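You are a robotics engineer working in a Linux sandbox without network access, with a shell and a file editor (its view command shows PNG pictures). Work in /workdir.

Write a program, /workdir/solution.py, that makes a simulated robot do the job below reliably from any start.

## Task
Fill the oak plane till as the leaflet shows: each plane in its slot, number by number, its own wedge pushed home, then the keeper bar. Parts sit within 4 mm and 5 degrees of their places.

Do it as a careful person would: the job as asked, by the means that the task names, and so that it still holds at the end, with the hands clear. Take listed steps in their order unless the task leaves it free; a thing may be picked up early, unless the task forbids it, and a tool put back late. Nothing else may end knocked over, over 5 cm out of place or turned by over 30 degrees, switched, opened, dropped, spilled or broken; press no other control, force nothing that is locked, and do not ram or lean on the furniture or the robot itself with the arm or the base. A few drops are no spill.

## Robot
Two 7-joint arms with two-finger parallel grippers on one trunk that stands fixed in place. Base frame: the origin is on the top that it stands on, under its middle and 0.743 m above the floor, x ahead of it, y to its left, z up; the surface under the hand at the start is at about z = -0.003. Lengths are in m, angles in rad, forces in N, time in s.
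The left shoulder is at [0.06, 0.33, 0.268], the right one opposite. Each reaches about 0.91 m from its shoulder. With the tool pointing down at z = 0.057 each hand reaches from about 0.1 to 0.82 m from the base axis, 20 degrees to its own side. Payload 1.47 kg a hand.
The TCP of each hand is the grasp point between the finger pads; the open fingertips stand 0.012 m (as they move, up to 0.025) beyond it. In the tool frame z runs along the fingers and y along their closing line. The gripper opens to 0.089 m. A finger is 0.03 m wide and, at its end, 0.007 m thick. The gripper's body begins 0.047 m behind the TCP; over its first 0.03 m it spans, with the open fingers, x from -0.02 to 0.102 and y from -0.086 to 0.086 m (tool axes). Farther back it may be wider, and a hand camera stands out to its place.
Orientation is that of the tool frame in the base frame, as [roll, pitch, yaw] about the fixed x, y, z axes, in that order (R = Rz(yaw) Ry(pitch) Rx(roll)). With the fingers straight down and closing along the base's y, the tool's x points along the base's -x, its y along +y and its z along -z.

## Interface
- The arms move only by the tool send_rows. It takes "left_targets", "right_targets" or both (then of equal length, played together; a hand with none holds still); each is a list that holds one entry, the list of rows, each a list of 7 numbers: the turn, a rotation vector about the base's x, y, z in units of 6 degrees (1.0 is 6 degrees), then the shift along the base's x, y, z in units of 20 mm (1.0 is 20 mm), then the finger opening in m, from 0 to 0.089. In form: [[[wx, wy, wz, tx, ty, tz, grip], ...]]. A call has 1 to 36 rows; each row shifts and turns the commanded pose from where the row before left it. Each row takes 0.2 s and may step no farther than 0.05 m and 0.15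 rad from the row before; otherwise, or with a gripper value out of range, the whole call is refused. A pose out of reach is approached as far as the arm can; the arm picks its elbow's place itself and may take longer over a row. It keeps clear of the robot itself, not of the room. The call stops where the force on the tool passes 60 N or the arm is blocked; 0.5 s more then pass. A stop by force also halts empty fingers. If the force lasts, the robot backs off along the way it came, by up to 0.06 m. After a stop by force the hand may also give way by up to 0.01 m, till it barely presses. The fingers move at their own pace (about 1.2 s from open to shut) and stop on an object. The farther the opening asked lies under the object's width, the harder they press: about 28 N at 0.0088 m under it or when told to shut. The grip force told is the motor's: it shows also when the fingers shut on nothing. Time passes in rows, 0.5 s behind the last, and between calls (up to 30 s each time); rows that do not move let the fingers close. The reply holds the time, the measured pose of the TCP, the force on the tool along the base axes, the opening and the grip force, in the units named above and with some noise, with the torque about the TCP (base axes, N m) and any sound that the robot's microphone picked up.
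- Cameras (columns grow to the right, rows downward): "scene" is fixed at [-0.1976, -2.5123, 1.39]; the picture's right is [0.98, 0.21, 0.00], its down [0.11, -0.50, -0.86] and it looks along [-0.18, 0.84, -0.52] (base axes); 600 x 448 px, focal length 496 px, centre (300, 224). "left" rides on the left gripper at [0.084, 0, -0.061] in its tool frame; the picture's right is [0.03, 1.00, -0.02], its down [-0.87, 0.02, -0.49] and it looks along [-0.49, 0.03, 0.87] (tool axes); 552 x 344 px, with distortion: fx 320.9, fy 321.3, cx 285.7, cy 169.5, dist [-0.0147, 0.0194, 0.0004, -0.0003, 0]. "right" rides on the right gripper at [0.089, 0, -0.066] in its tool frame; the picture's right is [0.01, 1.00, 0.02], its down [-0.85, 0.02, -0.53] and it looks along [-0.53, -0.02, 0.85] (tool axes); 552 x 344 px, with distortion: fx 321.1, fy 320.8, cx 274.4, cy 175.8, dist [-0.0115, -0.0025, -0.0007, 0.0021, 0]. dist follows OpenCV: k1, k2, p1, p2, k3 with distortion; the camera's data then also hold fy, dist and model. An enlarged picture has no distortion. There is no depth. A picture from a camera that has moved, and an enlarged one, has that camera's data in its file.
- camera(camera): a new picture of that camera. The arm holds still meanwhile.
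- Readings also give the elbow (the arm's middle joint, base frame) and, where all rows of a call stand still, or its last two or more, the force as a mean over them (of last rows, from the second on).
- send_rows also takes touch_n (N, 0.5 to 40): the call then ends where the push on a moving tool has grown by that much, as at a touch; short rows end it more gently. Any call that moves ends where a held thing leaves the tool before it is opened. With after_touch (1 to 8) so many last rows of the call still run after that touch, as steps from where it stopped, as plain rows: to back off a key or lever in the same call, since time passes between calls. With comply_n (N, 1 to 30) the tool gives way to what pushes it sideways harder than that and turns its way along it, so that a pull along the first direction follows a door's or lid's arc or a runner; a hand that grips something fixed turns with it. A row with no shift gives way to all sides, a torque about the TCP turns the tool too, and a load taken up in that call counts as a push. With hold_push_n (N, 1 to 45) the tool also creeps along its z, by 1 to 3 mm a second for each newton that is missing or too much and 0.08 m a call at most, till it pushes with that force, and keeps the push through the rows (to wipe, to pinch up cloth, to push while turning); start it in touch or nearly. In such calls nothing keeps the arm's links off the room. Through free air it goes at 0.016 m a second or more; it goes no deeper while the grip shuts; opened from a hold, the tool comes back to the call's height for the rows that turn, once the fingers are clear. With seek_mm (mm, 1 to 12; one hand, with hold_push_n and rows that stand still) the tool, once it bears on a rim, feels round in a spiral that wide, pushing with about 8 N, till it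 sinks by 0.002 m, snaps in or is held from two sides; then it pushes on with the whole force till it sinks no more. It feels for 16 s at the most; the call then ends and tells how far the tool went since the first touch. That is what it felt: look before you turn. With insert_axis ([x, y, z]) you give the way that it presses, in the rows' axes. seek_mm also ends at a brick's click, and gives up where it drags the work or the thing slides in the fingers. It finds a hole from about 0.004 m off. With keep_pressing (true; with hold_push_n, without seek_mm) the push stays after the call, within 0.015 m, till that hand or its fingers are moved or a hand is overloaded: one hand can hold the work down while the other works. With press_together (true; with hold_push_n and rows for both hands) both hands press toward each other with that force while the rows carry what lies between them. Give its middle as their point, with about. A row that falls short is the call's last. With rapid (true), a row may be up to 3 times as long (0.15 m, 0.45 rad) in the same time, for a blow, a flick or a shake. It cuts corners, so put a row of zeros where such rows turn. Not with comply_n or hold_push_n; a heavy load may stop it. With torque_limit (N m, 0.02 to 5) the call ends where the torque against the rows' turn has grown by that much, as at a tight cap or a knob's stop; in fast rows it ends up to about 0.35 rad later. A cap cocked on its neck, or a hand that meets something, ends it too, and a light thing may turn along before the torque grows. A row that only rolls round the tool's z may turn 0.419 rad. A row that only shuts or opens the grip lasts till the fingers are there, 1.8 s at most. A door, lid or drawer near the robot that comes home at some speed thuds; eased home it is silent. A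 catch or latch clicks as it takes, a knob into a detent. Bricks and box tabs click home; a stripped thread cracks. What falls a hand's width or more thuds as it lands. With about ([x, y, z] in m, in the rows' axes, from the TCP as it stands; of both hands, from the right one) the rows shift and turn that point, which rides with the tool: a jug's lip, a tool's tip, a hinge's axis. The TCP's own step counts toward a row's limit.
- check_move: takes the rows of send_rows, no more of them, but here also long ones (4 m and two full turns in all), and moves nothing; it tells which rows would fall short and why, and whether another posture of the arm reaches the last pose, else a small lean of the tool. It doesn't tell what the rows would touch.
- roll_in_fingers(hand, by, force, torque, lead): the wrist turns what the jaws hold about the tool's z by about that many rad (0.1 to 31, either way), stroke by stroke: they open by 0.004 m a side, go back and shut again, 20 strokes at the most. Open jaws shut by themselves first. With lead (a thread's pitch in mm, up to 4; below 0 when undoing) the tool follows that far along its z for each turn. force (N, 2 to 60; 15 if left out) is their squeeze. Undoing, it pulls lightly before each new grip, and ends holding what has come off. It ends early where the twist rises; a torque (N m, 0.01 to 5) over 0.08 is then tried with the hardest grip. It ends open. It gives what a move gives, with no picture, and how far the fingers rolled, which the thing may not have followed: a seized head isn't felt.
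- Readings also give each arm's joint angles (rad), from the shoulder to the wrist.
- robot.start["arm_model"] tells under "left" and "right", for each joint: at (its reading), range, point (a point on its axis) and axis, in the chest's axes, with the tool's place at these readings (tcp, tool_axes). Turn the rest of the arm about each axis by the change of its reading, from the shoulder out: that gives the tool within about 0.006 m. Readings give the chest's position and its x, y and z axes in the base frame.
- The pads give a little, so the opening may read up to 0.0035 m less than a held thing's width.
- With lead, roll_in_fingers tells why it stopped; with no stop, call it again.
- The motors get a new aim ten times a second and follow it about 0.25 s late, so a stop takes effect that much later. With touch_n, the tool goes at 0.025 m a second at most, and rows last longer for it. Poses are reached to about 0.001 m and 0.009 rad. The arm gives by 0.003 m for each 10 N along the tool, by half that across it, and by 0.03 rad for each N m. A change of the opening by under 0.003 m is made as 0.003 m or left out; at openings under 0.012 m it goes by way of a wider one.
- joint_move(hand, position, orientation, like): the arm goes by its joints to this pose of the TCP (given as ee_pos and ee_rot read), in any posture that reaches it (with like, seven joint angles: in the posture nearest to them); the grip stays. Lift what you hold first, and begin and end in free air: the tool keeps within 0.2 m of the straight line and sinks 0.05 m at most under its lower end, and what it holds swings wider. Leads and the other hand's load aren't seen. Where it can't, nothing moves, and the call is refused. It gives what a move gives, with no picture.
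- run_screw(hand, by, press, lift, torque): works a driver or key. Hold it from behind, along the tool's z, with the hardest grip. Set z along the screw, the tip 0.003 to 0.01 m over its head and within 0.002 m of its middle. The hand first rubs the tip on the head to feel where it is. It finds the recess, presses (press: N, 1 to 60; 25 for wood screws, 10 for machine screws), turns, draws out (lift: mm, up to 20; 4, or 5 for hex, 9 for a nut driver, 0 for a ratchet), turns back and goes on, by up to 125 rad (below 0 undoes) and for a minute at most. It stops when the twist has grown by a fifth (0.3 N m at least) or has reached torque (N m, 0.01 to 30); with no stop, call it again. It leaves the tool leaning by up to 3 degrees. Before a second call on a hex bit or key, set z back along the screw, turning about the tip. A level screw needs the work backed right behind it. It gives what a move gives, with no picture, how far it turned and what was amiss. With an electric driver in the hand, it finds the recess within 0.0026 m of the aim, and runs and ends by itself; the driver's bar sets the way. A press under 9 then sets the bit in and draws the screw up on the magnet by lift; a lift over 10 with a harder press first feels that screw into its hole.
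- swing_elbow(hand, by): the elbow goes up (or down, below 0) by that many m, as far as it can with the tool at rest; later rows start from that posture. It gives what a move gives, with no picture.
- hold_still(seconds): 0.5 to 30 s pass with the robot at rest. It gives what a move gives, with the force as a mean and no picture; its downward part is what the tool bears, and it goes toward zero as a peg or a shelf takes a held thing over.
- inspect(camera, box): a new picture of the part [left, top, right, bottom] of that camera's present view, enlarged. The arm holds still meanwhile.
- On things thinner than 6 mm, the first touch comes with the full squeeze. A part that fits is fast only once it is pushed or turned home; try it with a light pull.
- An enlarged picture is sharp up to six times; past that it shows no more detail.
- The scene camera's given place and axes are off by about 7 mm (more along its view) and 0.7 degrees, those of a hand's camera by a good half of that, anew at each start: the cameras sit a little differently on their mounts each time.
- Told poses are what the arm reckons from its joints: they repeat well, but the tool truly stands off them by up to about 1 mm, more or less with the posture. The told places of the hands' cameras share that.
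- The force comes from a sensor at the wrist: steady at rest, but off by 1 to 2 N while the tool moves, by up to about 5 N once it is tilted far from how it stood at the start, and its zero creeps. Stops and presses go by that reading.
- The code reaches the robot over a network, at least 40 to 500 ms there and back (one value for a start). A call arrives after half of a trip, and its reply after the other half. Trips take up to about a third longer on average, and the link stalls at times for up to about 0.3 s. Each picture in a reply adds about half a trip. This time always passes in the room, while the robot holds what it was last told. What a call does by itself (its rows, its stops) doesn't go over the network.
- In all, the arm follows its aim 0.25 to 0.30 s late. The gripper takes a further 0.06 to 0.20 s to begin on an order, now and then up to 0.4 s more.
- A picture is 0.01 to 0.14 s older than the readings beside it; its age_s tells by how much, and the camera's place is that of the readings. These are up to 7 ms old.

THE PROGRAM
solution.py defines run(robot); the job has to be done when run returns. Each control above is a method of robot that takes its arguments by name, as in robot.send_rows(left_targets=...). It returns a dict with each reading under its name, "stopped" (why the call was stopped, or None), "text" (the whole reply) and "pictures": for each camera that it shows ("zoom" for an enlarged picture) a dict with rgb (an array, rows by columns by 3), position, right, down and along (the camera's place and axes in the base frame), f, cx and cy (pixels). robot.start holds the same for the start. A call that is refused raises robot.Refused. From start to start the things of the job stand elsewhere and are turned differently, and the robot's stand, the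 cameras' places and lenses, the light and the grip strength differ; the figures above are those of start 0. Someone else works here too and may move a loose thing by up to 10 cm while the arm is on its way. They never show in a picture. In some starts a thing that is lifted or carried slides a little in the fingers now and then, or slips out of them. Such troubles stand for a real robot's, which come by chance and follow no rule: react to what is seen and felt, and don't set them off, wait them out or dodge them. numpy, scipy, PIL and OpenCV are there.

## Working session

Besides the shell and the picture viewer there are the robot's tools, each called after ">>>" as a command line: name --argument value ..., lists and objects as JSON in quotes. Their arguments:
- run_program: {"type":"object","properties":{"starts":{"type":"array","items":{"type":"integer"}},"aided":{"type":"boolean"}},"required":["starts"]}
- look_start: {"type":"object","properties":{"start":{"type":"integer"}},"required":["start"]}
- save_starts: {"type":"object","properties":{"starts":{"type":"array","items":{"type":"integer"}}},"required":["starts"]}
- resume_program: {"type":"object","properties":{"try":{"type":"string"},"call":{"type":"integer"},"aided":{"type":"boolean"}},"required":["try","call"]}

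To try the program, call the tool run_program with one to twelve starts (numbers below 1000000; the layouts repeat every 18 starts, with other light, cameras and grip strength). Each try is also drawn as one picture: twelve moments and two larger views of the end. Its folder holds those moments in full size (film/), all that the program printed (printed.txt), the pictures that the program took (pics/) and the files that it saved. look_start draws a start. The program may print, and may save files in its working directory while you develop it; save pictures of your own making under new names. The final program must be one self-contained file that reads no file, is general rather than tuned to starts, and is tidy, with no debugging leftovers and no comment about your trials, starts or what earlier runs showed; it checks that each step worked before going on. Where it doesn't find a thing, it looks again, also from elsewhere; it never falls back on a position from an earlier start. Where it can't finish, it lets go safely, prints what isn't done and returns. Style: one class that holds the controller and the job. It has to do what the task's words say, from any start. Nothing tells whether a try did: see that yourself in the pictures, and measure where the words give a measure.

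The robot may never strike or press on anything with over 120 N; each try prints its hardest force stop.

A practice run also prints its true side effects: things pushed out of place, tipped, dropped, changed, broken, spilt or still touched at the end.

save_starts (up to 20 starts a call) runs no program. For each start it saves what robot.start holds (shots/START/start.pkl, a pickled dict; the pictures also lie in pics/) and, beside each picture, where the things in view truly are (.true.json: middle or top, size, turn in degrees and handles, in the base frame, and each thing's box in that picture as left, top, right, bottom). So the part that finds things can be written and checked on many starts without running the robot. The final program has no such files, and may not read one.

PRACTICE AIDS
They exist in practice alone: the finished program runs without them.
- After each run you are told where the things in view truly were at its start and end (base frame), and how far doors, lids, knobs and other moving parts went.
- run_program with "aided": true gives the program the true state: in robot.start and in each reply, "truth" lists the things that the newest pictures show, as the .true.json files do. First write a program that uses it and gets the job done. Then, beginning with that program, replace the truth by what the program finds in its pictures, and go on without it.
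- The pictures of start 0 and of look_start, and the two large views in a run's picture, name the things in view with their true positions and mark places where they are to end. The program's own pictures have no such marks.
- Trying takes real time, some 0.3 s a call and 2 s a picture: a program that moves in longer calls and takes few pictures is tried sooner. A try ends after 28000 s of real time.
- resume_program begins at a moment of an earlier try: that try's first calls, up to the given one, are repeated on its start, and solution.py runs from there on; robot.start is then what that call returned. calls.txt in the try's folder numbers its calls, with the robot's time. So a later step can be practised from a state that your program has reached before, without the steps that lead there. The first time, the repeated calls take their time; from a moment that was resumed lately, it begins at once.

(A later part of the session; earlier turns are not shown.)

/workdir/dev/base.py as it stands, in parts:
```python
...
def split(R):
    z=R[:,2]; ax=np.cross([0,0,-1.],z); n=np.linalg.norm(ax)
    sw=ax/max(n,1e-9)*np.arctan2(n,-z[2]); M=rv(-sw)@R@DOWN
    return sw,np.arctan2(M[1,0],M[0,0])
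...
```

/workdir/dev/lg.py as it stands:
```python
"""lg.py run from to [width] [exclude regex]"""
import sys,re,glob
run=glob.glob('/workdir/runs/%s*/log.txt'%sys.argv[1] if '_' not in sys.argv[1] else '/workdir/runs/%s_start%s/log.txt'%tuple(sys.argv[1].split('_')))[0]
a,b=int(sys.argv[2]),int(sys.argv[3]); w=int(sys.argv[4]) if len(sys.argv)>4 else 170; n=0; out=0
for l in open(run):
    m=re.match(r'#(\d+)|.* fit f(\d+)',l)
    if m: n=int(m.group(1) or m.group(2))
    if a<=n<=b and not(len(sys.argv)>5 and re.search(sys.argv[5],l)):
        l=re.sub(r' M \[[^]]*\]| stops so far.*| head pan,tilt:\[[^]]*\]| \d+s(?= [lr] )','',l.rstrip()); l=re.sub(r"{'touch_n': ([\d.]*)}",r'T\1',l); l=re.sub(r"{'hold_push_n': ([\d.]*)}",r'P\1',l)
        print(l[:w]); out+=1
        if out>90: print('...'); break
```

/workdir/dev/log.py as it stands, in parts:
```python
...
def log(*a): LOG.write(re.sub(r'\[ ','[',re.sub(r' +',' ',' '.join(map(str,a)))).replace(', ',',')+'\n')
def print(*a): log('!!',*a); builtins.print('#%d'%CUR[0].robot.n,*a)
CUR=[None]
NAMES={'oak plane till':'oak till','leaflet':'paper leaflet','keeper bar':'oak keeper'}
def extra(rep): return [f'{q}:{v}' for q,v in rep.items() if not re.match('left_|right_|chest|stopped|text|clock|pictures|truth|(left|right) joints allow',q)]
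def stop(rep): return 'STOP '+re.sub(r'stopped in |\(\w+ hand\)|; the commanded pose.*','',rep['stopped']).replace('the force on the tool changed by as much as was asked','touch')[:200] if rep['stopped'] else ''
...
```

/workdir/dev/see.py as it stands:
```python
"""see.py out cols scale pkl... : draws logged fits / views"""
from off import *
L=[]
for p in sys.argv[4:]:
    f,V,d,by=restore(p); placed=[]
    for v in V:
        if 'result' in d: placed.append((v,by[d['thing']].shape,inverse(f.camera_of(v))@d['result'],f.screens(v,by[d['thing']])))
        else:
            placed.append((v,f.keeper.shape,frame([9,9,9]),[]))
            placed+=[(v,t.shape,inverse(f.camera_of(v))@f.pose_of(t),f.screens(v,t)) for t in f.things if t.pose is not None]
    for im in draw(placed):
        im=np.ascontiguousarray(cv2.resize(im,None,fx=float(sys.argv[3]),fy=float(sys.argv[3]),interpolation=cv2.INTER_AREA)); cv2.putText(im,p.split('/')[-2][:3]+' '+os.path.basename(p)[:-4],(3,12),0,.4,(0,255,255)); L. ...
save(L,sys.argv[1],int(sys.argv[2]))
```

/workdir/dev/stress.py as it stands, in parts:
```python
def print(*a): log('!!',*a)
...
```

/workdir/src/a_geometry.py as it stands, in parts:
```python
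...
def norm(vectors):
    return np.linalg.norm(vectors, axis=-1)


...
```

>>> run_program --starts '[19,21,23,24,30,35]'

```text
start 19: the program ran to its end; ended at 646 s after 370 calls; force stops 0; side effects: none; picture: runs/043_start19/film.png
truly, at the start (base frame, m): black plane middle [0.257, 0.421, 0.025], turned 174.0 degrees; black wedge middle [0.341, -0.109, 0.012], turned 172.0 degrees; orange plane middle [0.289, 0.268, 0.025], turned 176.0 degrees; orange wedge middle [0.323, -0.234, 0.012], turned 172.0 degrees; cream plane middle [0.252, 0.485, 0.025], turned 5.0 degrees; cream wedge middle [0.329, -0.192, 0.012], turned 172.0 degrees; red plane middle [0.348, 0.579, 0.025], turned -5.0 degrees; red wedge middle [0.317, -0.275, 0.012], turned 172.0 degrees; brown plane middle [0.284, 0.344, 0.025], turned -171.0 degrees; brown wedge middle [0.335, -0.151, 0.012], turned 172.0 degrees; keeper bar middle [0.282, -0.402, -0.001], turned 136.0 degrees; oak plane till middle [0.34, 0.072, 0.046], turned -94.0 degrees; leaflet middle [0.588, 0.021, 0.125], turned -100.0 degrees; wedge rest middle [0.327, -0.192, 0.0], turned -98.0 degrees
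truly, at the end (base frame, m): black plane middle [0.351, 0.176, 0.045], turned 176.0 degrees; black wedge middle [0.34, 0.177, 0.081], turned 176.0 degrees; orange plane middle [0.349, 0.134, 0.045], turned 176.0 degrees; orange wedge middle [0.338, 0.135, 0.081], turned 176.0 degrees; cream plane middle [0.346, 0.086, 0.045], turned 176.0 degrees; cream wedge middle [0.335, 0.087, 0.081], turned 176.0 degrees; red plane middle [0.342, 0.035, 0.045], turned 176.0 degrees; red wedge middle [0.331, 0.036, 0.081], turned 175.0 degrees; brown plane middle [0.339, -0.021, 0.045], turned 176.0 degrees; brown wedge middle [0.328, -0.02, 0.081], turned 176.0 degrees; keeper bar middle [0.408, 0.068, 0.085], turned -94.0 degrees
truly, parts that move: flat brown box inner wall turns from 90 (shut) to 0 (open) degrees: -0 at the start, -0 to -0 on the way, -0 at the end
#370 The till is filled.
calls 370 clock 646

start 21: the program ran to its end; ended at 681 s after 367 calls; force stops 0; side effects: none; picture: runs/043_start21/film.png
truly, at the start (base frame, m): black plane middle [0.44, 0.542, 0.036], turned -49.0 degrees; black wedge middle [0.326, -0.277, 0.019], turned 178.0 degrees; orange plane middle [0.341, 0.227, 0.036], turned -179.0 degrees; orange wedge middle [0.332, -0.145, 0.019], turned 178.0 degrees; cream plane middle [0.322, 0.285, 0.036], turned 177.0 degrees; cream wedge middle [0.447, -0.264, 0.012], turned 108.0 degrees; red plane middle [0.292, 0.437, 0.036], turned 4.0 degrees; red wedge middle [0.328, -0.233, 0.019], turned 178.0 degrees; brown plane middle [0.418, 0.341, 0.036], turned 175.0 degrees; brown wedge middle [0.33, -0.189, 0.019], turned 178.0 degrees; keeper bar middle [0.386, -0.445, 0.007], turned -16.0 degrees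; leaflet middle [0.583, 0.051, 0.132], turned -91.0 degrees; oak plane till middle [0.334, 0.042, 0.06], turned -92.0 degrees; wedge rest middle [0.326, -0.233, 0.006], turned -92.0 degrees
truly, at the end (base frame, m): black plane middle [0.344, 0.157, 0.058], turned 178.0 degrees; black wedge middle [0.331, 0.157, 0.099], turned 178.0 degrees; orange plane middle [0.342, 0.11, 0.058], turned 178.0 degrees; orange wedge middle [0.33, 0.111, 0.099], turned 178.0 degrees; cream plane middle [0.34, 0.058, 0.058], turned 177.0 degrees; cream wedge middle [0.327, 0.058, 0.099], turned 178.0 degrees; red plane middle [0.335, -0.001, 0.058], turned 177.0 degrees; red wedge middle [0.323, 0.0, 0.099], turned 178.0 degrees; brown plane middle [0.333, -0.064, 0.058], turned 178.0 degrees; brown wedge middle [0.321, -0.064, 0.099], turned 178.0 degrees; keeper bar middle [0.411, 0.038, 0.104], turned 88.0 degrees
#367 The till is filled.
calls 367 clock 680

start 23: the program ran to its end; ended at 1759 s after 582 calls; force stops 1, the hardest at 60 N; side effects: none; picture: runs/043_start23/film.png
truly, at the start (base frame, m): black plane middle [0.275, 0.498, 0.035], turned 169.0 degrees; black wedge middle [0.33, -0.309, 0.019], turned -177.0 degrees; orange plane middle [0.278, 0.201, 0.035], turned 173.0 degrees; orange wedge middle [0.425, -0.261, 0.011], turned 92.0 degrees; cream plane middle [0.303, 0.358, 0.035], turned 178.0 degrees; cream wedge middle [0.467, -0.367, 0.011], turned 164.0 degrees; red plane middle [0.37, 0.417, 0.035], turned -177.0 degrees; red wedge middle [0.328, -0.268, 0.019], turned -177.0 degrees; brown plane middle [0.328, 0.288, 0.035], turned 178.0 degrees; brown wedge middle [0.326, -0.227, 0.019], turned -177.0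 degrees; keeper bar middle [0.257, -0.546, 0.006], turned -179.0 degrees; leaflet middle [0.596, 0.011, 0.131], turned -91.0 degrees; oak plane till middle [0.309, 0.006, 0.059], turned -87.0 degrees
truly, at the end (base frame, m): black plane middle [0.308, 0.123, 0.058], turned -177.0 degrees; black wedge middle [0.296, 0.123, 0.099], turned -178.0 degrees; orange plane middle [0.311, 0.076, 0.058], turned -177.0 degrees; orange wedge middle [0.298, 0.075, 0.099], turned -178.0 degrees; cream plane middle [0.313, 0.024, 0.058], turned -177.0 degrees; cream wedge middle [0.3, 0.023, 0.099], turned -178.0 degrees; red plane middle [0.316, -0.035, 0.058], turned -177.0 degrees; red wedge middle [0.303, -0.036, 0.099], turned -177.0 degrees; brown plane middle [0.319, -0.098, 0.058], turned -177.0 degrees; brown wedge middle [0.307, -0.099, 0.099], turned -177.0 degrees; keeper bar middle [0.386, 0.011, 0.103], turned 93.0 degrees
#163 Trouble: the black wedge slipped out of the right hand.
#314 Trouble: the red wedge sticks in its rest.
#348 Trouble: the red wedge sticks in its rest.
#369 Trouble: the red wedge sticks in its rest.
#478 Trouble: the brown wedge sticks in its rest.
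#582 The till is filled.
calls 582 clock 1759

start 24: the program ran to its end; ended at 844 s after 428 calls; force stops 0; side effects: none; picture: runs/043_start24/film.png
truly, at the start (base frame, m): black plane middle [0.378, 0.154, 0.028], turned 179.0 degrees; black wedge middle [0.267, -0.382, 0.014], turned -161.0 degrees; orange plane middle [0.383, 0.241, 0.028], turned -162.0 degrees; orange wedge middle [0.23, -0.272, 0.014], turned -161.0 degrees; cream plane middle [0.374, 0.44, 0.028], turned 158.0 degrees; cream wedge middle [0.28, -0.419, 0.014], turned -161.0 degrees; red plane middle [0.329, 0.107, 0.028], turned 1.0 degrees; red wedge middle [0.255, -0.345, 0.014], turned -161.0 degrees; brown plane middle [0.254, 0.321, 0.028], turned -4.0 degrees; brown wedge middle [0.242, -0.309, 0.014], turned -161.0 degrees; keeper bar middle [0.445, -0.481, 0.002], turned 87.0 degrees; leaflet middle [0.579, -0.095, 0.128], turned -83.0 degrees; oak plane till middle [0.316, -0.083, 0.05], turned -89.0 degrees; wedge rest middle [0.253, -0.346, 0.002], turned -71.0 degrees
truly, at the end (base frame, m): black plane middle [0.319, 0.021, 0.049], turned -179.0 degrees; black wedge middle [0.308, 0.021, 0.086], turned -179.0 degrees; orange plane middle [0.32, -0.021, 0.049], turned -179.0 degrees; orange wedge middle [0.309, -0.022, 0.086], turned -179.0 degrees; cream plane middle [0.32, -0.068, 0.049], turned -179.0 degrees; cream wedge middle [0.309, -0.069, 0.086], turned -179.0 degrees; red plane middle [0.32, -0.121, 0.049], turned -179.0 degrees; red wedge middle [0.309, -0.121, 0.086], turned -179.0 degrees; brown plane middle [0.322, -0.179, 0.049], turned -179.0 degrees; brown wedge middle [0.311, -0.179, 0.086], turned -179.0 degrees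; keeper bar middle [0.385, -0.082, 0.089], turned 91.0 degrees
#428 The till is filled.
calls 428 clock 844

start 30: the program ran to its end; ended at 1231 s after 455 calls; force stops 0; side effects: none; picture: runs/043_start30/film.png
truly, at the start (base frame, m): black plane middle [0.236, 0.474, 0.03], turned 178.0 degrees; black wedge middle [0.339, -0.196, 0.015], turned 179.0 degrees; orange plane middle [0.247, 0.531, 0.03], turned 168.0 degrees; orange wedge middle [0.341, -0.061, 0.015], turned 179.0 degrees; cream plane middle [0.377, 0.656, 0.03], turned -21.0 degrees; cream wedge middle [0.34, -0.106, 0.015], turned 179.0 degrees; red plane middle [0.284, 0.311, 0.03], turned 177.0 degrees; red wedge middle [0.338, -0.241, 0.015], turned 179.0 degrees; brown plane middle [0.372, 0.401, 0.03], turned 16.0 degrees; brown wedge middle [0.339, -0.151, 0.015], turned 179.0 degrees; keeper bar middle [0.363, -0.342, 0.002], turned 20.0 degrees; leaflet middle [0.571, 0.066, 0.127], turned -92.0 degrees; oak plane till middle [0.324, 0.125, 0.053], turned -92.0 degrees; wedge rest middle [0.337, -0.151, 0.002], turned -91.0 degrees
truly, at the end (base frame, m): black plane middle [0.332, 0.237, 0.052], turned 179.0 degrees; black wedge middle [0.32, 0.237, 0.091], turned 178.0 degrees; orange plane middle [0.331, 0.192, 0.052], turned 178.0 degrees; orange wedge middle [0.319, 0.192, 0.091], turned 179.0 degrees; cream plane middle [0.329, 0.141, 0.052], turned 179.0 degrees; cream wedge middle [0.312, 0.141, 0.105], turned -179.0 degrees; red plane middle [0.328, 0.085, 0.052], turned 178.0 degrees; red wedge middle [0.34, -0.235, 0.015], turned 178.0 degrees; brown plane middle [0.325, 0.024, 0.052], turned 178.0 degrees; brown wedge middle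 [0.342, -0.145, 0.015], turned 178.0 degrees; keeper bar middle [0.363, -0.342, 0.002], turned 20.0 degrees
#146 Trouble: the left arm can't get at the black wedge.
#274 Trouble: the cream wedge doesn't sit in its place.
#304 Trouble: the fingers didn't get round the cream wedge.
#321 Trouble: the fingers didn't get round the cream wedge.
#340 Trouble: the fingers didn't get round the cream wedge.
#352 Trouble: there was no room to hold the cream wedge.
#370 Trouble: the fingers didn't get round the cream wedge.
#381 Trouble: there was no room to hold the cream wedge.
#398 Trouble: the fingers didn't get round the cream wedge.
#417 Trouble: the fingers didn't get round the cream wedge.
#428 Trouble: there was no room to hold the cream wedge.
#443 Trouble: the fingers didn't get round the cream wedge.
#455 Trouble: there was no room to hold the cream wedge.
#455 Not in place: cream wedge, red wedge, brown wedge, oak keeper.
calls 455 clock 1231

start 35: the program ran to its end; ended at 1444 s after 666 calls; force stops 0; side effects: none; picture: runs/043_start35/film.png
truly, at the start (base frame, m): black plane middle [0.337, 0.261, 0.027], turned -8.0 degrees; black wedge middle [0.427, -0.314, 0.003], turned -144.0 degrees; orange plane middle [0.253, 0.496, 0.027], turned -140.0 degrees; orange wedge middle [0.275, -0.184, 0.012], turned 174.0 degrees; cream plane middle [0.373, 0.385, 0.027], turned 175.0 degrees; cream wedge middle [0.257, -0.359, 0.012], turned 174.0 degrees; red plane middle [0.33, 0.181, 0.027], turned -6.0 degrees; red wedge middle [0.266, -0.272, 0.012], turned 174.0 degrees; brown plane middle [0.317, 0.317, 0.027], turned -12.0 degrees; brown wedge middle [0.271, -0.228, 0.012], turned 174.0 degrees; keeper bar middle [0.235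, -0.482, -0.001], turned 19.0 degrees; leaflet middle [0.558, -0.015, 0.124], turned -92.0 degrees; oak plane till middle [0.289, 0.002, 0.049], turned -96.0 degrees
truly, at the end (base frame, m): black plane middle [0.305, 0.113, 0.048], turned 174.0 degrees; black wedge middle [0.293, 0.114, 0.088], turned 174.0 degrees; orange plane middle [0.3, 0.069, 0.048], turned 174.0 degrees; orange wedge middle [0.289, 0.07, 0.088], turned 174.0 degrees; cream plane middle [0.295, 0.017, 0.048], turned 174.0 degrees; cream wedge middle [0.283, 0.019, 0.088], turned 174.0 degrees; red plane middle [0.289, -0.039, 0.048], turned 174.0 degrees; red wedge middle [0.277, -0.038, 0.088], turned 174.0 degrees; brown plane middle [0.283, -0.099, 0.048], turned 174.0 degrees; brown wedge middle [0.271, -0.098, 0.088], turned 173.0 degrees; keeper bar middle [0.363, -0.005, 0.092], turned -96.0 degrees
truly, parts that move: flat brown box inner wall turns from 90 (shut) to 0 (open) degrees: -0 at the start, -0 to -0 on the way, -0 at the end
#253 Trouble: the cream wedge slipped out of the right hand.
#295 Trouble: the cream wedge slipped out of the left hand.
#317 Trouble: the fingers didn't get round the cream wedge.
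#403 Trouble: the red wedge slipped out of the right hand.
#421 Trouble: the red wedge slipped out of the right hand.
#442 Trouble: the fingers didn't get round the red wedge.
#460 Trouble: the red wedge slipped out of the right hand.
#483 Trouble: the fingers didn't get round the red wedge.
#501 Trouble: the red wedge slipped out of the right hand.
#523 Trouble: the red wedge slipped out of the left hand.
#666 The till is filled.
calls 666 clock 1444
```

```bash
cd /workdir && python3 dev/lg.py 043_30 228 305 175 'aim_camera|swing|reg |park' | cut -c1-175 | head -90
```

```text
#228 r go<fetch 6 [284.1 -106.3 213.2] [-179.8 -50. -1. ] F [0.1,0.2,-0.9] g 11.2 26
#229 r go<fetch 9 [263.6 143.2 229.8] [180. 5. -1.5] F [0.5,-0.1,-0.1] g 11.2 26
 fit f0233_oak_till measure_place share 0.78 of 365 change [0.7 0.2 -0. 0. 0. 0. ]
 fit f0233_cream_plane measure_place share 0.79 of 75 change [-0.1 0.1 -0. 0. 0. 0.2]
 fit f0233_cream_wedge in_hand share 0.75 of 57 change [1.1 -0.3 -1.5 0. -0. -0.1]
#234 r line_up<enter 5 [267.8 141.9 211.8] [179.9 4.9 -1.5] F [0.0,0.3,-0.1] g 11.2 26
 fit f0236_oak_till measure_place share 0.80 of 352 change [-0.4 0.1 -0. 0. 0. -0. ]
 fit f0236_cream_plane measure_place share 0.81 of 67 change [0.2 0.1 -0. 0. 0. 0.1]
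 fit f0236_cream_wedge in_hand share 0.72 of 58 change [-0. 0.2 -0.1 0. 0. 0.1]
#237 r line_up<enter 4 [267.9 141.9 211.8] [179.9 4.9 -1.5] F [0.1,0.3,-0.3] g 11.2 26
#238 r enter<put_in 14 T6 [275.4 142.4 200.6] [179.9 5. -1.5] F [0.1,-0.1,-0.2] g 11.2 26 STOP row 12 : touch
#239 r enter<put_in 5 T14 [275.4 143.3 200.5] [179.9 5.2 -0.9] F [-5.4,-1.6,9.4] g 11.5 25
 fit f0241_oak_till measure_place share 0.78 of 347 change [0.2 -0. -0. 0. 0. -0.1]
 fit f0241_cream_plane measure_place share 0.82 of 64 change [0.1 0.3 0. 0. 0. -0.1]
 fit f0241_cream_wedge in_hand share 0.83 of 46 change [-0.5 -0.3 0.4 -0. -0.5 -0.3]
#242 r push<put_in 8 T30 [278.2 144.6 194.9] [-179.4 5.7 -0.6] F [-11.3,-2.1,24.4] g 12.0 26
#243 r push<put_in 5 T15 [281.2 143.2 187.2] [-179.3 5.7 -0.4] F [-12.4,-1.6,24.2] g 11.5 26
#244 r push<put_in 5 T14 [283.8 143. 182.1] [-179.2 6. -0.3] F [-15.0,-1.5,26.8] g 11.5 26
#245 r push<put_in 3 T10 [286. 142.2 178. ] [-179. 6. -0.3] F [-15.1,-0.6,27.7] g 11.5 25
#246 r push<put_in 3 T10 [287.9 141.9 173.8] [-179.1 5.9 -0.3] F [-15.1,-0.9,28.0] g 11.5 26
#247 r push<put_in 2 T9 [289.8 141.7 170.7] [-179. 6. -0.2] F [-14.8,-0.1,27.8] g 11.5 26
#248 r push<put_in 3 T10 [291.8 141.7 167.1] [-179. 6.1 -0.2] F [-15.5,-0.3,27.2] g 11.5 25
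#249 r push<put_in 3 T10 [294.3 142. 163.3] [-179.2 6.2 -0.2] F [-16.2,-1.3,27.2] g 11.5 26
#250 r push<put_in 3 T9 [296.8 141.5 160.5] [-179.1 6.2 -0.1] F [-17.3,-0.3,26.7] g 11.5 26
#251 r push<put_in 2 T9 [301.8 140.6 156.3] [-179. 5.9 -0.4] F [-12.6,1.2,23.8] g 11.2 26
#252 r push<put_in 2 T14 [303. 141. 156.] [-179.2 5.9 -0.3] F [-14.2,-1.8,27.8] g 11.5 26
#253 r push<put_in 2 T10 [304.3 141.3 154.8] [-179.2 5.8 -0.4] F [-12.8,-2.0,29.9] g 11.5 26
#254 r push<put_in 2 T9 [306.8 141. 150.6] [-179.1 5.6 -0.6] F [-9.0,0.2,24.9] g 11.2 26
#255 r push<put_in 2 T15 [306.9 141.1 150.5] [-179.1 5.6 -0.5] F [-10.9,-0.8,27.2] g 11.2 26
#256 r push<put_in 2 T12 [307.3 141.5 150.1] [-179.3 5.8 -0.4] F [-12.9,-2.0,29.3] g 11.5 26
#257 r push<put_in 2 T10 [309.2 141.2 145.7] [-179.1 5.6 -0.5] F [-11.2,-1.1,25.5] g 11.5 26
#258 r push<put_in 4 [309.4 141.3 145.5] [-179. 6. -0.2] F [-6.4,-1.5,9.4] g 11.5 26
#259 r set_fingers<let_go 1 [309.5 141.2 145.5] [-179.1 6. -0.2] F [-0.3,0.1,-0.4] g 18.7 0
#260 r let_go<put_in 5 [311.7 138.4 199.6] [-179.1 5.5 -0.2] F [-0.1,0.3,-0.7] g 18.5 0
 fit f0261_oak_till measure_place share 0.78 of 212 change [-0.2 0.1 -0.1 0. 0. -0.1]
 fit f0261_cream_plane measure_place share 0.85 of 45 change [0.2 0.1 -0. 0. 0. -0. ]
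 fit f0261_cream_wedge seat share 0.80 of 54 change [5.4 -0.2 2.9 0. 1.8 0.1]
 off place [-19. -0.2 2.9 0. 1.8 0.1]
#264 l set_fingers<press 1 [322.8 246.5 271.3] [-179.9 22. 73.4] F [-0.8,-0.1,-0.9] g 0.0 21
#266 l go<press 8 [266.8 142.3 193.5] [-179.9 -9.9 -1.3] F [-0.2,-0.4,-0.4] g 0.0 21
#267 l press<install 8 T4 [273.5 141.7 185.3] [-179.9 -9.9 -1.4] F [-0.8,-0.5,0.2] g 0.0 20 STOP row 8 : touch
#268 l push<press 8 T40 [276.3 139.6 185.1] [179.5 -10.6 -1.5] F [-14.7,3.5,28.9] g 0.0 21
#269 l push<press 7 T19 [278.9 139.6 182.9] [179.4 -10.4 -1.7] F [-1.6,-0.5,1.5] g 0.0 21 STOP row 7 : touch
#270 l push<press 1 [278.8 139.8 182.9] [179.4 -10.4 -1.7] F [-0.7,-0.3,0.4] g 0.0 21
#271 l press<install 3 [269.7 139.9 210.4] [179.3 -10.5 -1.7] F [-0.5,-0.1,-0.4] g 0.0 21
 fit f0274_oak_till measure_place share 0.81 of 208 change [-0.1 -0.4 -0. 0. 0. 0. ]
 fit f0274_cream_plane measure_place share 0.83 of 48 change [0.1 -0. 0. 0. 0. 0. ]
 fit f0274_cream_wedge seat share 0.36 of 52 change [0.5 0. -0.3 0. -0.1 -0. ]
!! Trouble: the cream wedge doesn't sit in its place.
== cream wedge 1 #274
 fit f0279_oak_till measure_place share 0.77 of 206 change [1.4 1.4 0.1 0. 0. 0. ]
 fit f0279_cream_plane measure_place share 0.75 of 55 change [0.6 -0.1 0. 0. 0. -0. ]
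 fit f0279_cream_wedge seat share 0.45 of 50 change [-1.7 -0. -0.5 -0. -0.4 0. ]
 find cream wedge 0.85 0.82 0.73 0.68 0.67 -> 0.85 (0.63 of 35; 0.69) [387.4 -178.8 17.8 180. 0. 179.2]
 find cream wedge 0.92 0.84 0.77 0.76 0.76 -> 0.92 (0.57 of 80; 0.81) [386. -131.8 -2.4 42.4 -7.8 171.8]
 fallen 79s [337. -178.1 6.4 175.1 0.1 179.2] true None None None None
 find cream wedge 0.87 0.83 0.81 0.79 0.76 -> 0.87 (0.51 of 122; 0.79) [288.6 -51.3 17.4 180. 0. -1.3]
 find cream wedge 1.15 1.12 1.11 1.10 0.93 -> 0.93 (0.54 of 123; 0.83) [378.9 -45.3 -0.1 -27. -0.8 179.3]
 fallen 62s [337.5 -48.6 0.2 -171.8 1.3 -0.2] true None None None None
 grip right (2,0,9,0,180) open 10 cost 6.7
#298 r set_fingers<take 1 [374.1 -179.2 220.6] [-179.9 -1.9 -0.1] F [0.0,0.1,-0.4] g 21.3 0
#300 r take<pick 5 [289.4 -66.7 127. ] [172. -1.4 179.8] F [-0.1,0.3,-0.2] g 21.3 0
 fit f0301_cream_wedge take share 0.64 of 57 change [-8.7 11.4 -1.6 0. 0.1 0.5]
#302 r close_on<take 8 [280.8 -69.6 67.6] [172. -1.4 179.3] F [0.3,0.5,-0.7] g 21.3 0
#303 r close_on<take 4 T6 [281.3 -64.3 35.9] [172. -1.3 179.4] F [-0.2,0.3,0.5] g 21.3 0 STOP row 4 : touch
#304 r close_on<take 3 [281. -69.9 68.2] [171.9 -1.2 179.3] F [0.3,0.3,-0.8] g 21.3 0
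!! Trouble: the fingers didn't get round the cream wedge.
== cream wedge 2 #304
```

```bash
cd /workdir; cd dev && python3 see.py /tmp/a.png 3 0.95 ../runs/043_start30/f0236_cream_wedge.pkl ../runs/043_start30/f0241_cream_wedge.pkl ../runs/043_start30/f0261_cream_wedge.pkl ../runs/043_start30/f0274_cream_wedge.pkl ../runs/043_start30/f0279_cream_wedge.pkl
```

```text
(no output)
```

View /tmp/a.png

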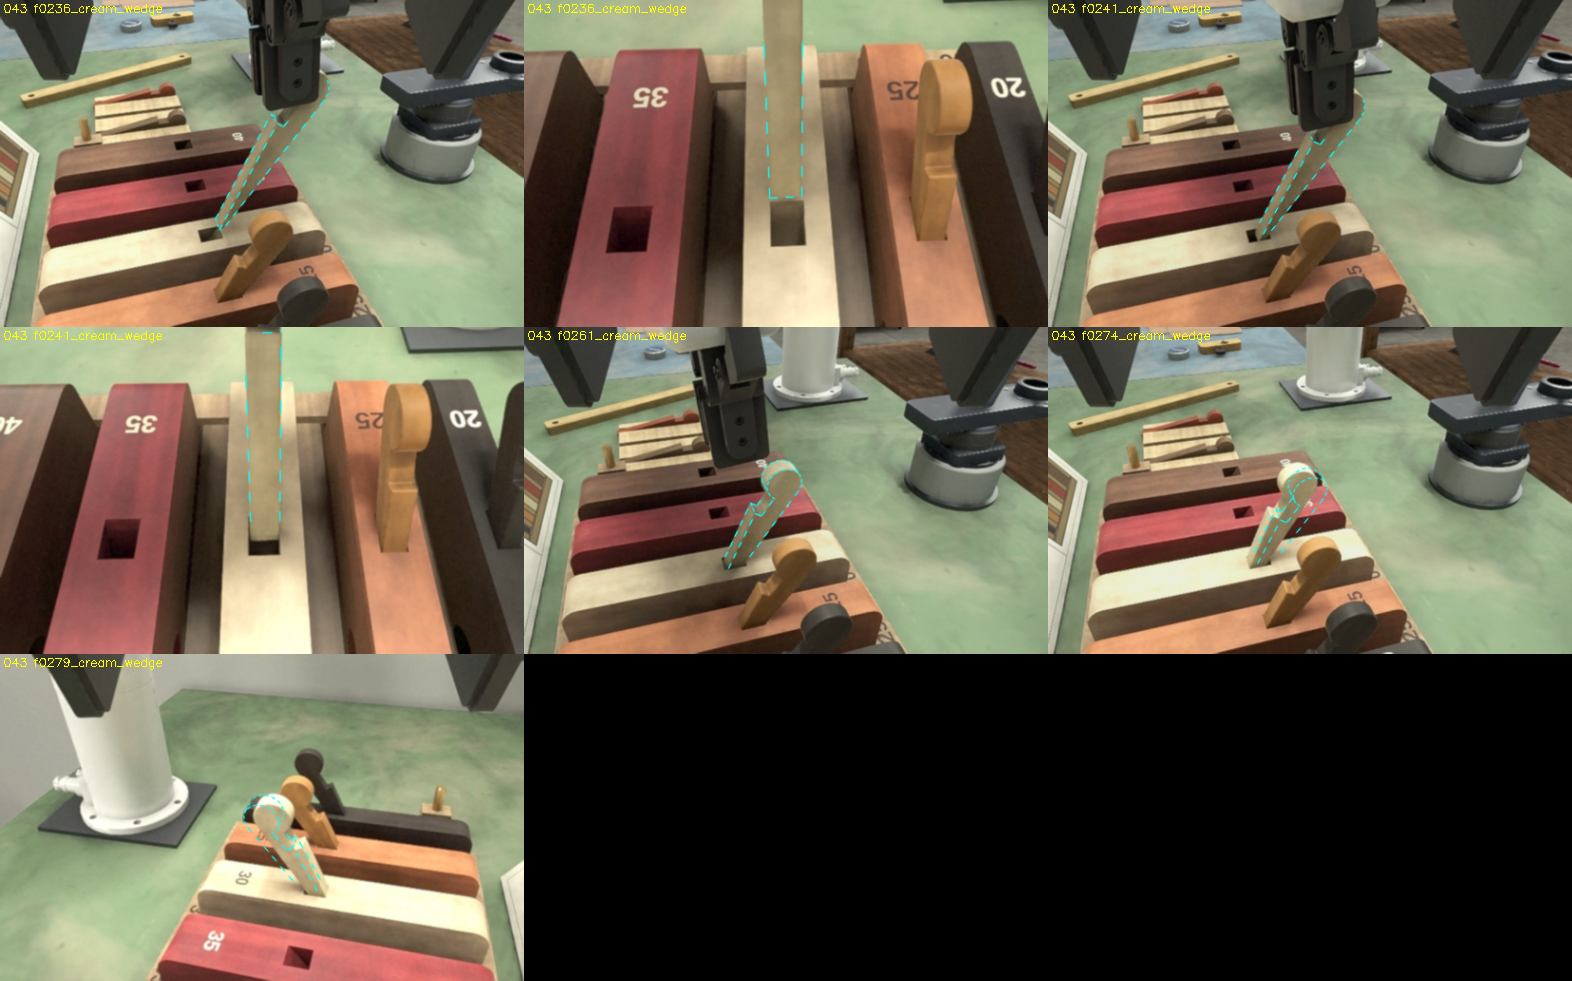

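```bash
cd /workdir && cat > dev/pstat.py <<'E'
import glob,re,sys,numpy as np
for p in sorted(sum((glob.glob('/workdir/runs/%s*/log.txt'%a) for a in sys.argv[1:]),[])):
    out=[];F=[];name=''
    for l in open(p):
        if l.startswith('=='): name=l.split()[1][:2]; F=[]
        m=re.search(r'push<(\w+) .*?touch_n.* F \[(.*?)\]',l)
        if m: F.append(np.linalg.norm(eval('['+m[2]+']'))); kind=m[1]
        m=re.search(r'off place \[(.*)\]',l)
        if m and F:
            o=[float(x) for x in m[1].split()]; out.append('%s%s %.0fN(%.0f,%.0f,%.0f)'%(name,' PRESS' if kind=='press' else '',np.median(F),o[0],o[2],o[4])); F=[]
    if out: print(p.split('/')[3],' | '.join(out))
E
python3 dev/pstat.py 01 02 03 04
```

```text
025_start12 bl 27N(-14,-1,-1) | bl PRESS 36N(-1,0,0) | or 20N(0,-0,-0)
030_start11 bl 10N(1,1,0) | or 11N(1,1,0) | cr 6N(1,1,0) | re 8N(1,1,0) | br 12N(1,1,0)
030_start12 bl 28N(-4,0,-0) | bl PRESS 26N(0,1,0)
030_start14 bl 10N(0,1,0) | or 14N(0,1,0) | cr 19N(0,1,0) | re 14N(-0,1,0) | br 15N(0,1,0)
030_start16 bl 25N(1,1,0) | or 19N(1,1,0) | cr 15N(2,2,1) | re 20N(0,1,0) | br 23N(0,1,0)
030_start5 bl 4N(-0,0,-0) | or 6N(0,0,0) | cr 2N(1,0,0)
030_start9 bl 14N(0,1,0) | or 12N(1,1,0) | cr 11N(0,1,0) | re 12N(0,1,0) | br 15N(0,1,0)
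038_start0 bl 15N(1,1,0) | cr 10N(-0,1,0) | re 7N(1,0,0) | br 10N(1,1,0)
038_start1 cr 7N(-0,0,-0) | br 8N(1,1,0)
038_start11 bl 6N(1,1,0) | br 16N(1,1,0)
038_start3 bl 5N(1,0,0) | or 10N(1,2,1) | cr 5N(1,0,0) | re 12N(2,1,0)
038_start4 bl 7N(1,0,0) | or 4N(0,0,0) | cr 5N(1,1,0) | re 7N(1,0,0)
038_start7 bl 6N(1,1,0) | or 8N(1,1,0) | cr 8N(0,1,0) | br 7N(1,1,0)
041_start13 br 7N(1,0,-0)
042_start10 bl 8N(1,0,-0) | or 7N(1,0,-0) | cr 6N(1,1,0) | re 5N(1,0,-0) | br 4N(1,0,-0)
042_start13 or 12N(2,1,0) | re 6N(0,1,0) | br 9N(1,1,0)
042_start17 cr 3N(1,1,0) | re 5N(2,1,0) | br 6N(1,0,-0)
042_start2 bl 5N(1,1,0) | cr 6N(0,0,0) | re 4N(1,1,0) | br 6N(0,0,-0)
042_start6 bl 3N(0,0,0) | or 6N(1,1,0) | cr 3N(1,1,0) | br 5N(0,1,0)
043_start19 bl 5N(0,0,0) | or 3N(0,1,0) | cr 4N(0,1,0) | re 4N(0,1,1) | br 6N(1,1,0)
043_start21 bl 15N(1,0,0) | or 9N(1,0,-0) | cr 16N(1,1,0) | re 19N(1,0,0) | br 10N(1,0,-0)
043_start23 bl 12N(1,1,0) | or 21N(2,1,1) | cr 21N(-0,1,0) | re 9N(0,0,-0) | br 13N(0,0,-0)
043_start24 bl 8N(1,1,0) | or 12N(1,1,0) | cr 7N(0,1,0) | re 8N(1,1,0) | br 5N(1,1,0)
043_start30 bl 19N(1,0,0) | or 16N(1,1,1) | cr 31N(-19,3,2)
043_start35 bl 5N(1,1,0) | or 6N(2,2,1) | cr 6N(1,1,0) | re 6N(1,0,-0) | br 7N(2,1,0)
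```

```bash
cd /workdir && python3 dev/lg.py 043_35 248 530 150 'aim_camera|swing|reg |park|check_neigh|find |set_fingers<(take|let_go|hand)|let_go|measure_place|push|line_up|enter<' | cut -c1-150 | grep -v "^==" | head -150
```

```text
#248 r close_on<take 9 [412.1 -387.9 67.4] [-179.9 -49.9 29.9] F [-0.4,-0.5,1.1] g 25.6 0
#249 r close_on<take 4 T6 [412.5 -388.2 27.8] [-179.9 -50. 29.9] F [-0.3,-0.3,1.2] g 25.6 0
#250 r set_fingers<close_on 1 [412.5 -388.3 27.8] [-179.9 -50. 29.9] F [-0.4,-0.4,1.2] g 11.5 21
#251 r raise_from_rest<take 6 [412.5 -388. 47.7] [-179.9 -49.9 29.9] F [-0.3,-0.5,1.0] g 11.5 22
#252 r take<pick 2 [412.4 -387.9 68. ] [-179.9 -49.9 29.9] F [-0.3,-0.4,1.0] g 8.4 1
#253 r go<fetch 6 [412.6 -388.1 69.7] [-179.9 -49.9 29.9] F [-0.5,-0.4,1.0] g 0.0 18 STOP row 1 : the held thing left the tool
!! Trouble: the cream wedge slipped out of the right hand.
 fallen 55s [442.6 -338. -3.5 -76.1 -1.9 29.7] true None None None None
 grip right (2,0,9,0,76) open 9 cost 5.4
#267 r take<pick 7 [399.7 -361.7 119.1] [179.9 1.8 -150.2] F [0.0,-0.2,0.8] g 34.0 0
 fit f0268_cream_wedge take share 0.69 of 69 change [0.6 -0.1 -1.6 0. -0.5 0.1]
#269 r close_on<take 9 [401.3 -364.2 58.1] [-179.9 2.1 -149.7] F [-0.1,-0.2,0.8] g 34.0 0
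#270 r close_on<take 4 T6 [401.5 -363.9 18.1] [-179.9 2.1 -149.7] F [0.0,-0.3,0.8] g 34.0 0
#271 r set_fingers<close_on 1 [401.7 -363.9 18.3] [-179.9 2.1 -149.7] F [0.0,-0.4,1.1] g 23.5 22
#272 r raise_from_rest<take 6 [401.6 -364. 38.1] [-179.9 2.1 -149.7] F [0.2,-0.1,0.6] g 23.5 22
#273 r take<pick 2 [401.5 -364.1 58.6] [180. 1.9 -149.7] F [-0.1,-0.3,0.8] g 23.5 22
#274 r go<set_down 14 [445. -362.1 69.6] [-179.8 0.3 -60.1] F [-0.1,-0.3,0.6] g 23.5 22
#275 r set_down<fetch 14 T6 [445.6 -362.1 18.1] [-179.8 0.2 -60.2] F [0.1,-0.3,1.0] g 23.5 22 STOP row 14 : touch
 fallen 6s [421.3 -320.5 -2.4 -90. 0. 120.5] true None None None None
 grip left (55,-15,13,0,90) open 10 cost 2.4
#290 l take<pick 7 [420.6 -308.6 122.6] [-179.9 -14.8 -59.5] F [0.3,1.0,-0.2] g 23.1 0
 fit f0291_cream_wedge take share 0.81 of 43 change [-0.8 -0.2 0.5 -0. 0.3 -0. ]
#292 l close_on<take 8 [421.1 -309.6 62.7] [179.8 -15.1 -59.9] F [0.1,0.7,0.1] g 23.1 0
#293 l close_on<take 4 T6 [421.2 -310.4 23.4] [179.8 -15.1 -59.9] F [0.4,1.0,-0.2] g 23.1 0
#294 l set_fingers<close_on 1 [422.4 -311.4 27.1] [-179.8 -15.6 -59.9] F [1.6,1.2,3.9] g 12.8 22
#295 l raise_from_rest<take 6 [420.9 -309.7 42.1] [-179.9 -15.1 -59.9] F [0.4,0.9,-0.2] g 0.0 17 STOP row 3 : the held thing left the tool
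!! Trouble: the cream wedge slipped out of the left hand.
 fallen 9s [425.6 -322.5 -2.1 -90. 0. 122.3] true None None None None
 grip left (70,-15,13,0,90) open 10 cost 3.3
#311 l take<pick 7 [416.5 -297.4 122.6] [-179.9 -15. -57.7] F [-0.1,0.7,-0.2] g 20.8 0
 fit f0312_cream_wedge take share 0.82 of 42 change [-1. -0.2 0.7 -0. 0.4 -0. ]
#313 l close_on<take 8 [417.1 -299.1 62.8] [-179.9 -14.9 -58.2] F [-0.1,0.8,-0.3] g 20.8 0
#314 l close_on<take 4 T6 [417. -299.3 22.5] [-179.9 -14.9 -58.2] F [0.0,0.4,-0.3] g 20.8 0
#315 l set_fingers<close_on 1 [413.5 -303.9 30.5] [179.7 -15.3 -58.3] F [-4.7,-0.3,8.6] g 0.0 16
#316 l set_fingers<close_on 1 [413. -304.1 30.9] [179.6 -15.3 -58.3] F [0.5,1.0,-0.2] g 20.8 0
#317 l close_on<take 3 [420.4 -293.7 54.7] [179.9 -14.8 -57.9] F [0.1,0.5,-0.1] g 20.8 0
!! Trouble: the fingers didn't get round the cream wedge.
 fallen 73s [426. -329.3 -5.8 175.5 10. 114.6] true None None None None
 grip right (2,15,13,0,180) open 14 cost 0.7
#330 r take<pick 5 [436.4 -375.3 127.6] [-175.6 4.8 -64.1] F [-0.2,-0.1,0.9] g 25.2 0
 fit f0331_cream_wedge take share 0.75 of 43 change [-0.2 -0.2 0.4 -0. 0. -0.1]
#332 r close_on<take 9 [440.2 -373.8 67.9] [-175.5 4.7 -64.1] F [-0.1,-0.2,0.6] g 25.2 0
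#333 r close_on<take 4 T6 [443.9 -372.5 28.3] [-175.5 4.7 -64.1] F [-0.3,-0.1,0.4] g 25.2 0
#334 r set_fingers<close_on 1 [443.3 -372.1 28.1] [-175.6 5. -64.1] F [-0.2,-0.1,0.7] g 11.5 22
#335 r raise_from_rest<take 6 [443.4 -372.6 48.1] [-175.6 5. -64.1] F [0.0,-0.2,0.7] g 11.5 22
#336 r take<pick 2 [443.5 -372.3 68.1] [-175.6 5. -64.1] F [0.1,0.0,0.6] g 11.5 22
#338 r go<hand_over 19 [428. -343.6 130.7] [133.9 10.7 -155.7] F [-0.1,-0.2,0.9] g 11.1 22
#340 l go<hand_over 5 [430.5 -234.1 190.7] [-131.1 -20.6 -167.2] F [0.1,0.7,-0.5] g 26.9 0
 fit f0342_cream_wedge in_hand share 0.87 of 60 change [-0.1 -0.6 -1.4 -0. 0.3 0. ]
#343 l close_on<hand_over 7 [445.8 -256.8 164.1] [-131.1 -20.2 -167.3] F [-0.4,0.5,0.1] g 26.9 0
#344 l close_on<hand_over 4 T6 [462.1 -280.9 135.7] [-131. -20.2 -167.3] F [-0.3,1.5,-0.7] g 26.9 0
#345 l set_fingers<close_on 1 [462.6 -279.7 135.3] [-131.1 -20.1 -167.4] F [1.2,0.5,-0.9] g 13.7 22
#350 l go<hand_over 6 [461.5 -280.1 185.8] [-131.1 -20.2 -167.3] F [-0.1,0.7,-0.6] g 13.7 22
#351 l go<hand_over 20 [460.2 -274.2 185.8] [131.1 -20.8 -13.2] F [-0.3,0.9,-0.8] g 13.7 22
#352 l go<hand_over 6 [460.8 -274.3 126.8] [131. -20.9 -13.2] F [-0.1,0.5,-0.2] g 13.7 22
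#354 r go<hand_over 5 [457. -388.2 185.8] [134.4 -7. 152.3] F [-0.4,-0.4,1.2] g 25.6 0
 fit f0356_cream_wedge in_hand share 0.83 of 77 change [0.6 0.8 -1.3 -0.1 -0.2 -0. ]
#357 r close_on<hand_over 7 [473. -364.6 156.3] [134.4 -7. 152.2] F [-0.5,-0.4,1.2] g 25.6 0
#358 r close_on<hand_over 4 T6 [489.3 -341.2 128.9] [134.4 -7. 152.2] F [-0.4,-0.4,1.2] g 25.6 0
#359 r set_fingers<close_on 1 [489.2 -341.3 128.7] [134.4 -7. 152.3] F [-0.7,-0.6,1.2] g 11.5 22
#364 r go<fetch 4 [489.3 -341.1 203.6] [134.4 -6.9 152.2] F [-0.5,-0.5,0.9] g 11.5 22
#365 r go<fetch 19 [358. -153.8 211.6] [158.3 18.1 -109.2] F [-0.1,-0.3,0.5] g 11.5 22
#366 r go<fetch 18 [233.8 23.1 220.2] [-179.6 45.2 -6.2] F [0.1,-0.3,0.4] g 11.5 22
 fit f0371_cream_wedge in_hand share 0.86 of 45 change [-0.6 0.1 0.8 0.1 -2.7 0.1]
 fit f0374_cream_wedge in_hand share 0.86 of 44 change [0.2 -0.3 -0.4 0. -0.1 0. ]
 fit f0378_cream_wedge in_hand share 0.89 of 52 change [-0.9 0.2 0.3 0.1 -0.2 0. ]
 fit f0392_cream_wedge seat share 0.83 of 47 change [1.1 -0.1 0.8 -0. 0.2 -0. ]
 off place [1.1 -0.1 0.8 -0. 0.2 -0. ]
 grip right (4,-20,13,0,0) open 14 cost 2.0
#397 r take<pick 7 [225.4 -266.7 138.9] [-179.9 -19.9 173.8] F [-0.1,-0.1,0.7] g 26.5 0
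 fit f0398_red_wedge take share 0.85 of 48 change [-1.3 -0.6 -0. 0. 0. 0. ]
#399 r close_on<take 9 [223.9 -267.6 79.1] [-179.9 -19.9 173.8] F [0.1,-0.2,0.7] g 26.5 0
#400 r close_on<take 4 T6 [223.8 -267.3 38.7] [-179.9 -20. 173.8] F [0.0,-0.2,0.6] g 26.5 0
#401 r set_fingers<close_on 1 [224. -267.3 38.9] [-179.9 -19.9 173.8] F [-0.1,-0.4,0.8] g 12.8 22
#402 r raise_from_rest<take 6 [223.6 -267.5 58.7] [-179.9 -19.9 173.8] F [-0.1,-0.1,0.4] g 12.8 21
#403 r take<pick 2 [224. -267.5 78.8] [-179.9 -19.9 173.8] F [-0.3,-0.2,0.8] g 0.0 18 STOP row 2 : the held thing left the tool
!! Trouble: the red wedge slipped out of the right hand.
 fallen 26s [263.7 -266.7 11. -59.5 -0.2 -6. ] true None None None None
 grip right (12,-15,13,0,60) open 6 cost 7.3
#416 r take<pick 4 [228.8 -264.3 135.9] [179.7 -15. 174.1] F [-0.1,-0.1,0.8] g 31.9 0
 fit f0417_red_wedge take share 0.87 of 73 change [0.3 -0.2 0. -0. 0.1 -0. ]
#418 r close_on<take 8 [229. -264.2 76. ] [179.7 -14.9 174.1] F [-0.1,-0.2,0.9] g 31.9 0
#419 r close_on<take 4 T6 [229.5 -263.8 35.7] [179.7 -14.9 174.1] F [-0.3,0.0,0.7] g 31.9 0
#420 r set_fingers<close_on 1 [229.9 -263.7 36.2] [179.7 -14.4 174.1] F [0.5,0.0,2.7] g 22.9 22
#421 r raise_from_rest<take 6 [228.8 -263.8 55.2] [179.6 -14.6 174. ] F [-0.4,-0.1,0.9] g 0.0 17 STOP row 3 : the held thing left the tool
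!! Trouble: the red wedge slipped out of the right hand.
...
```

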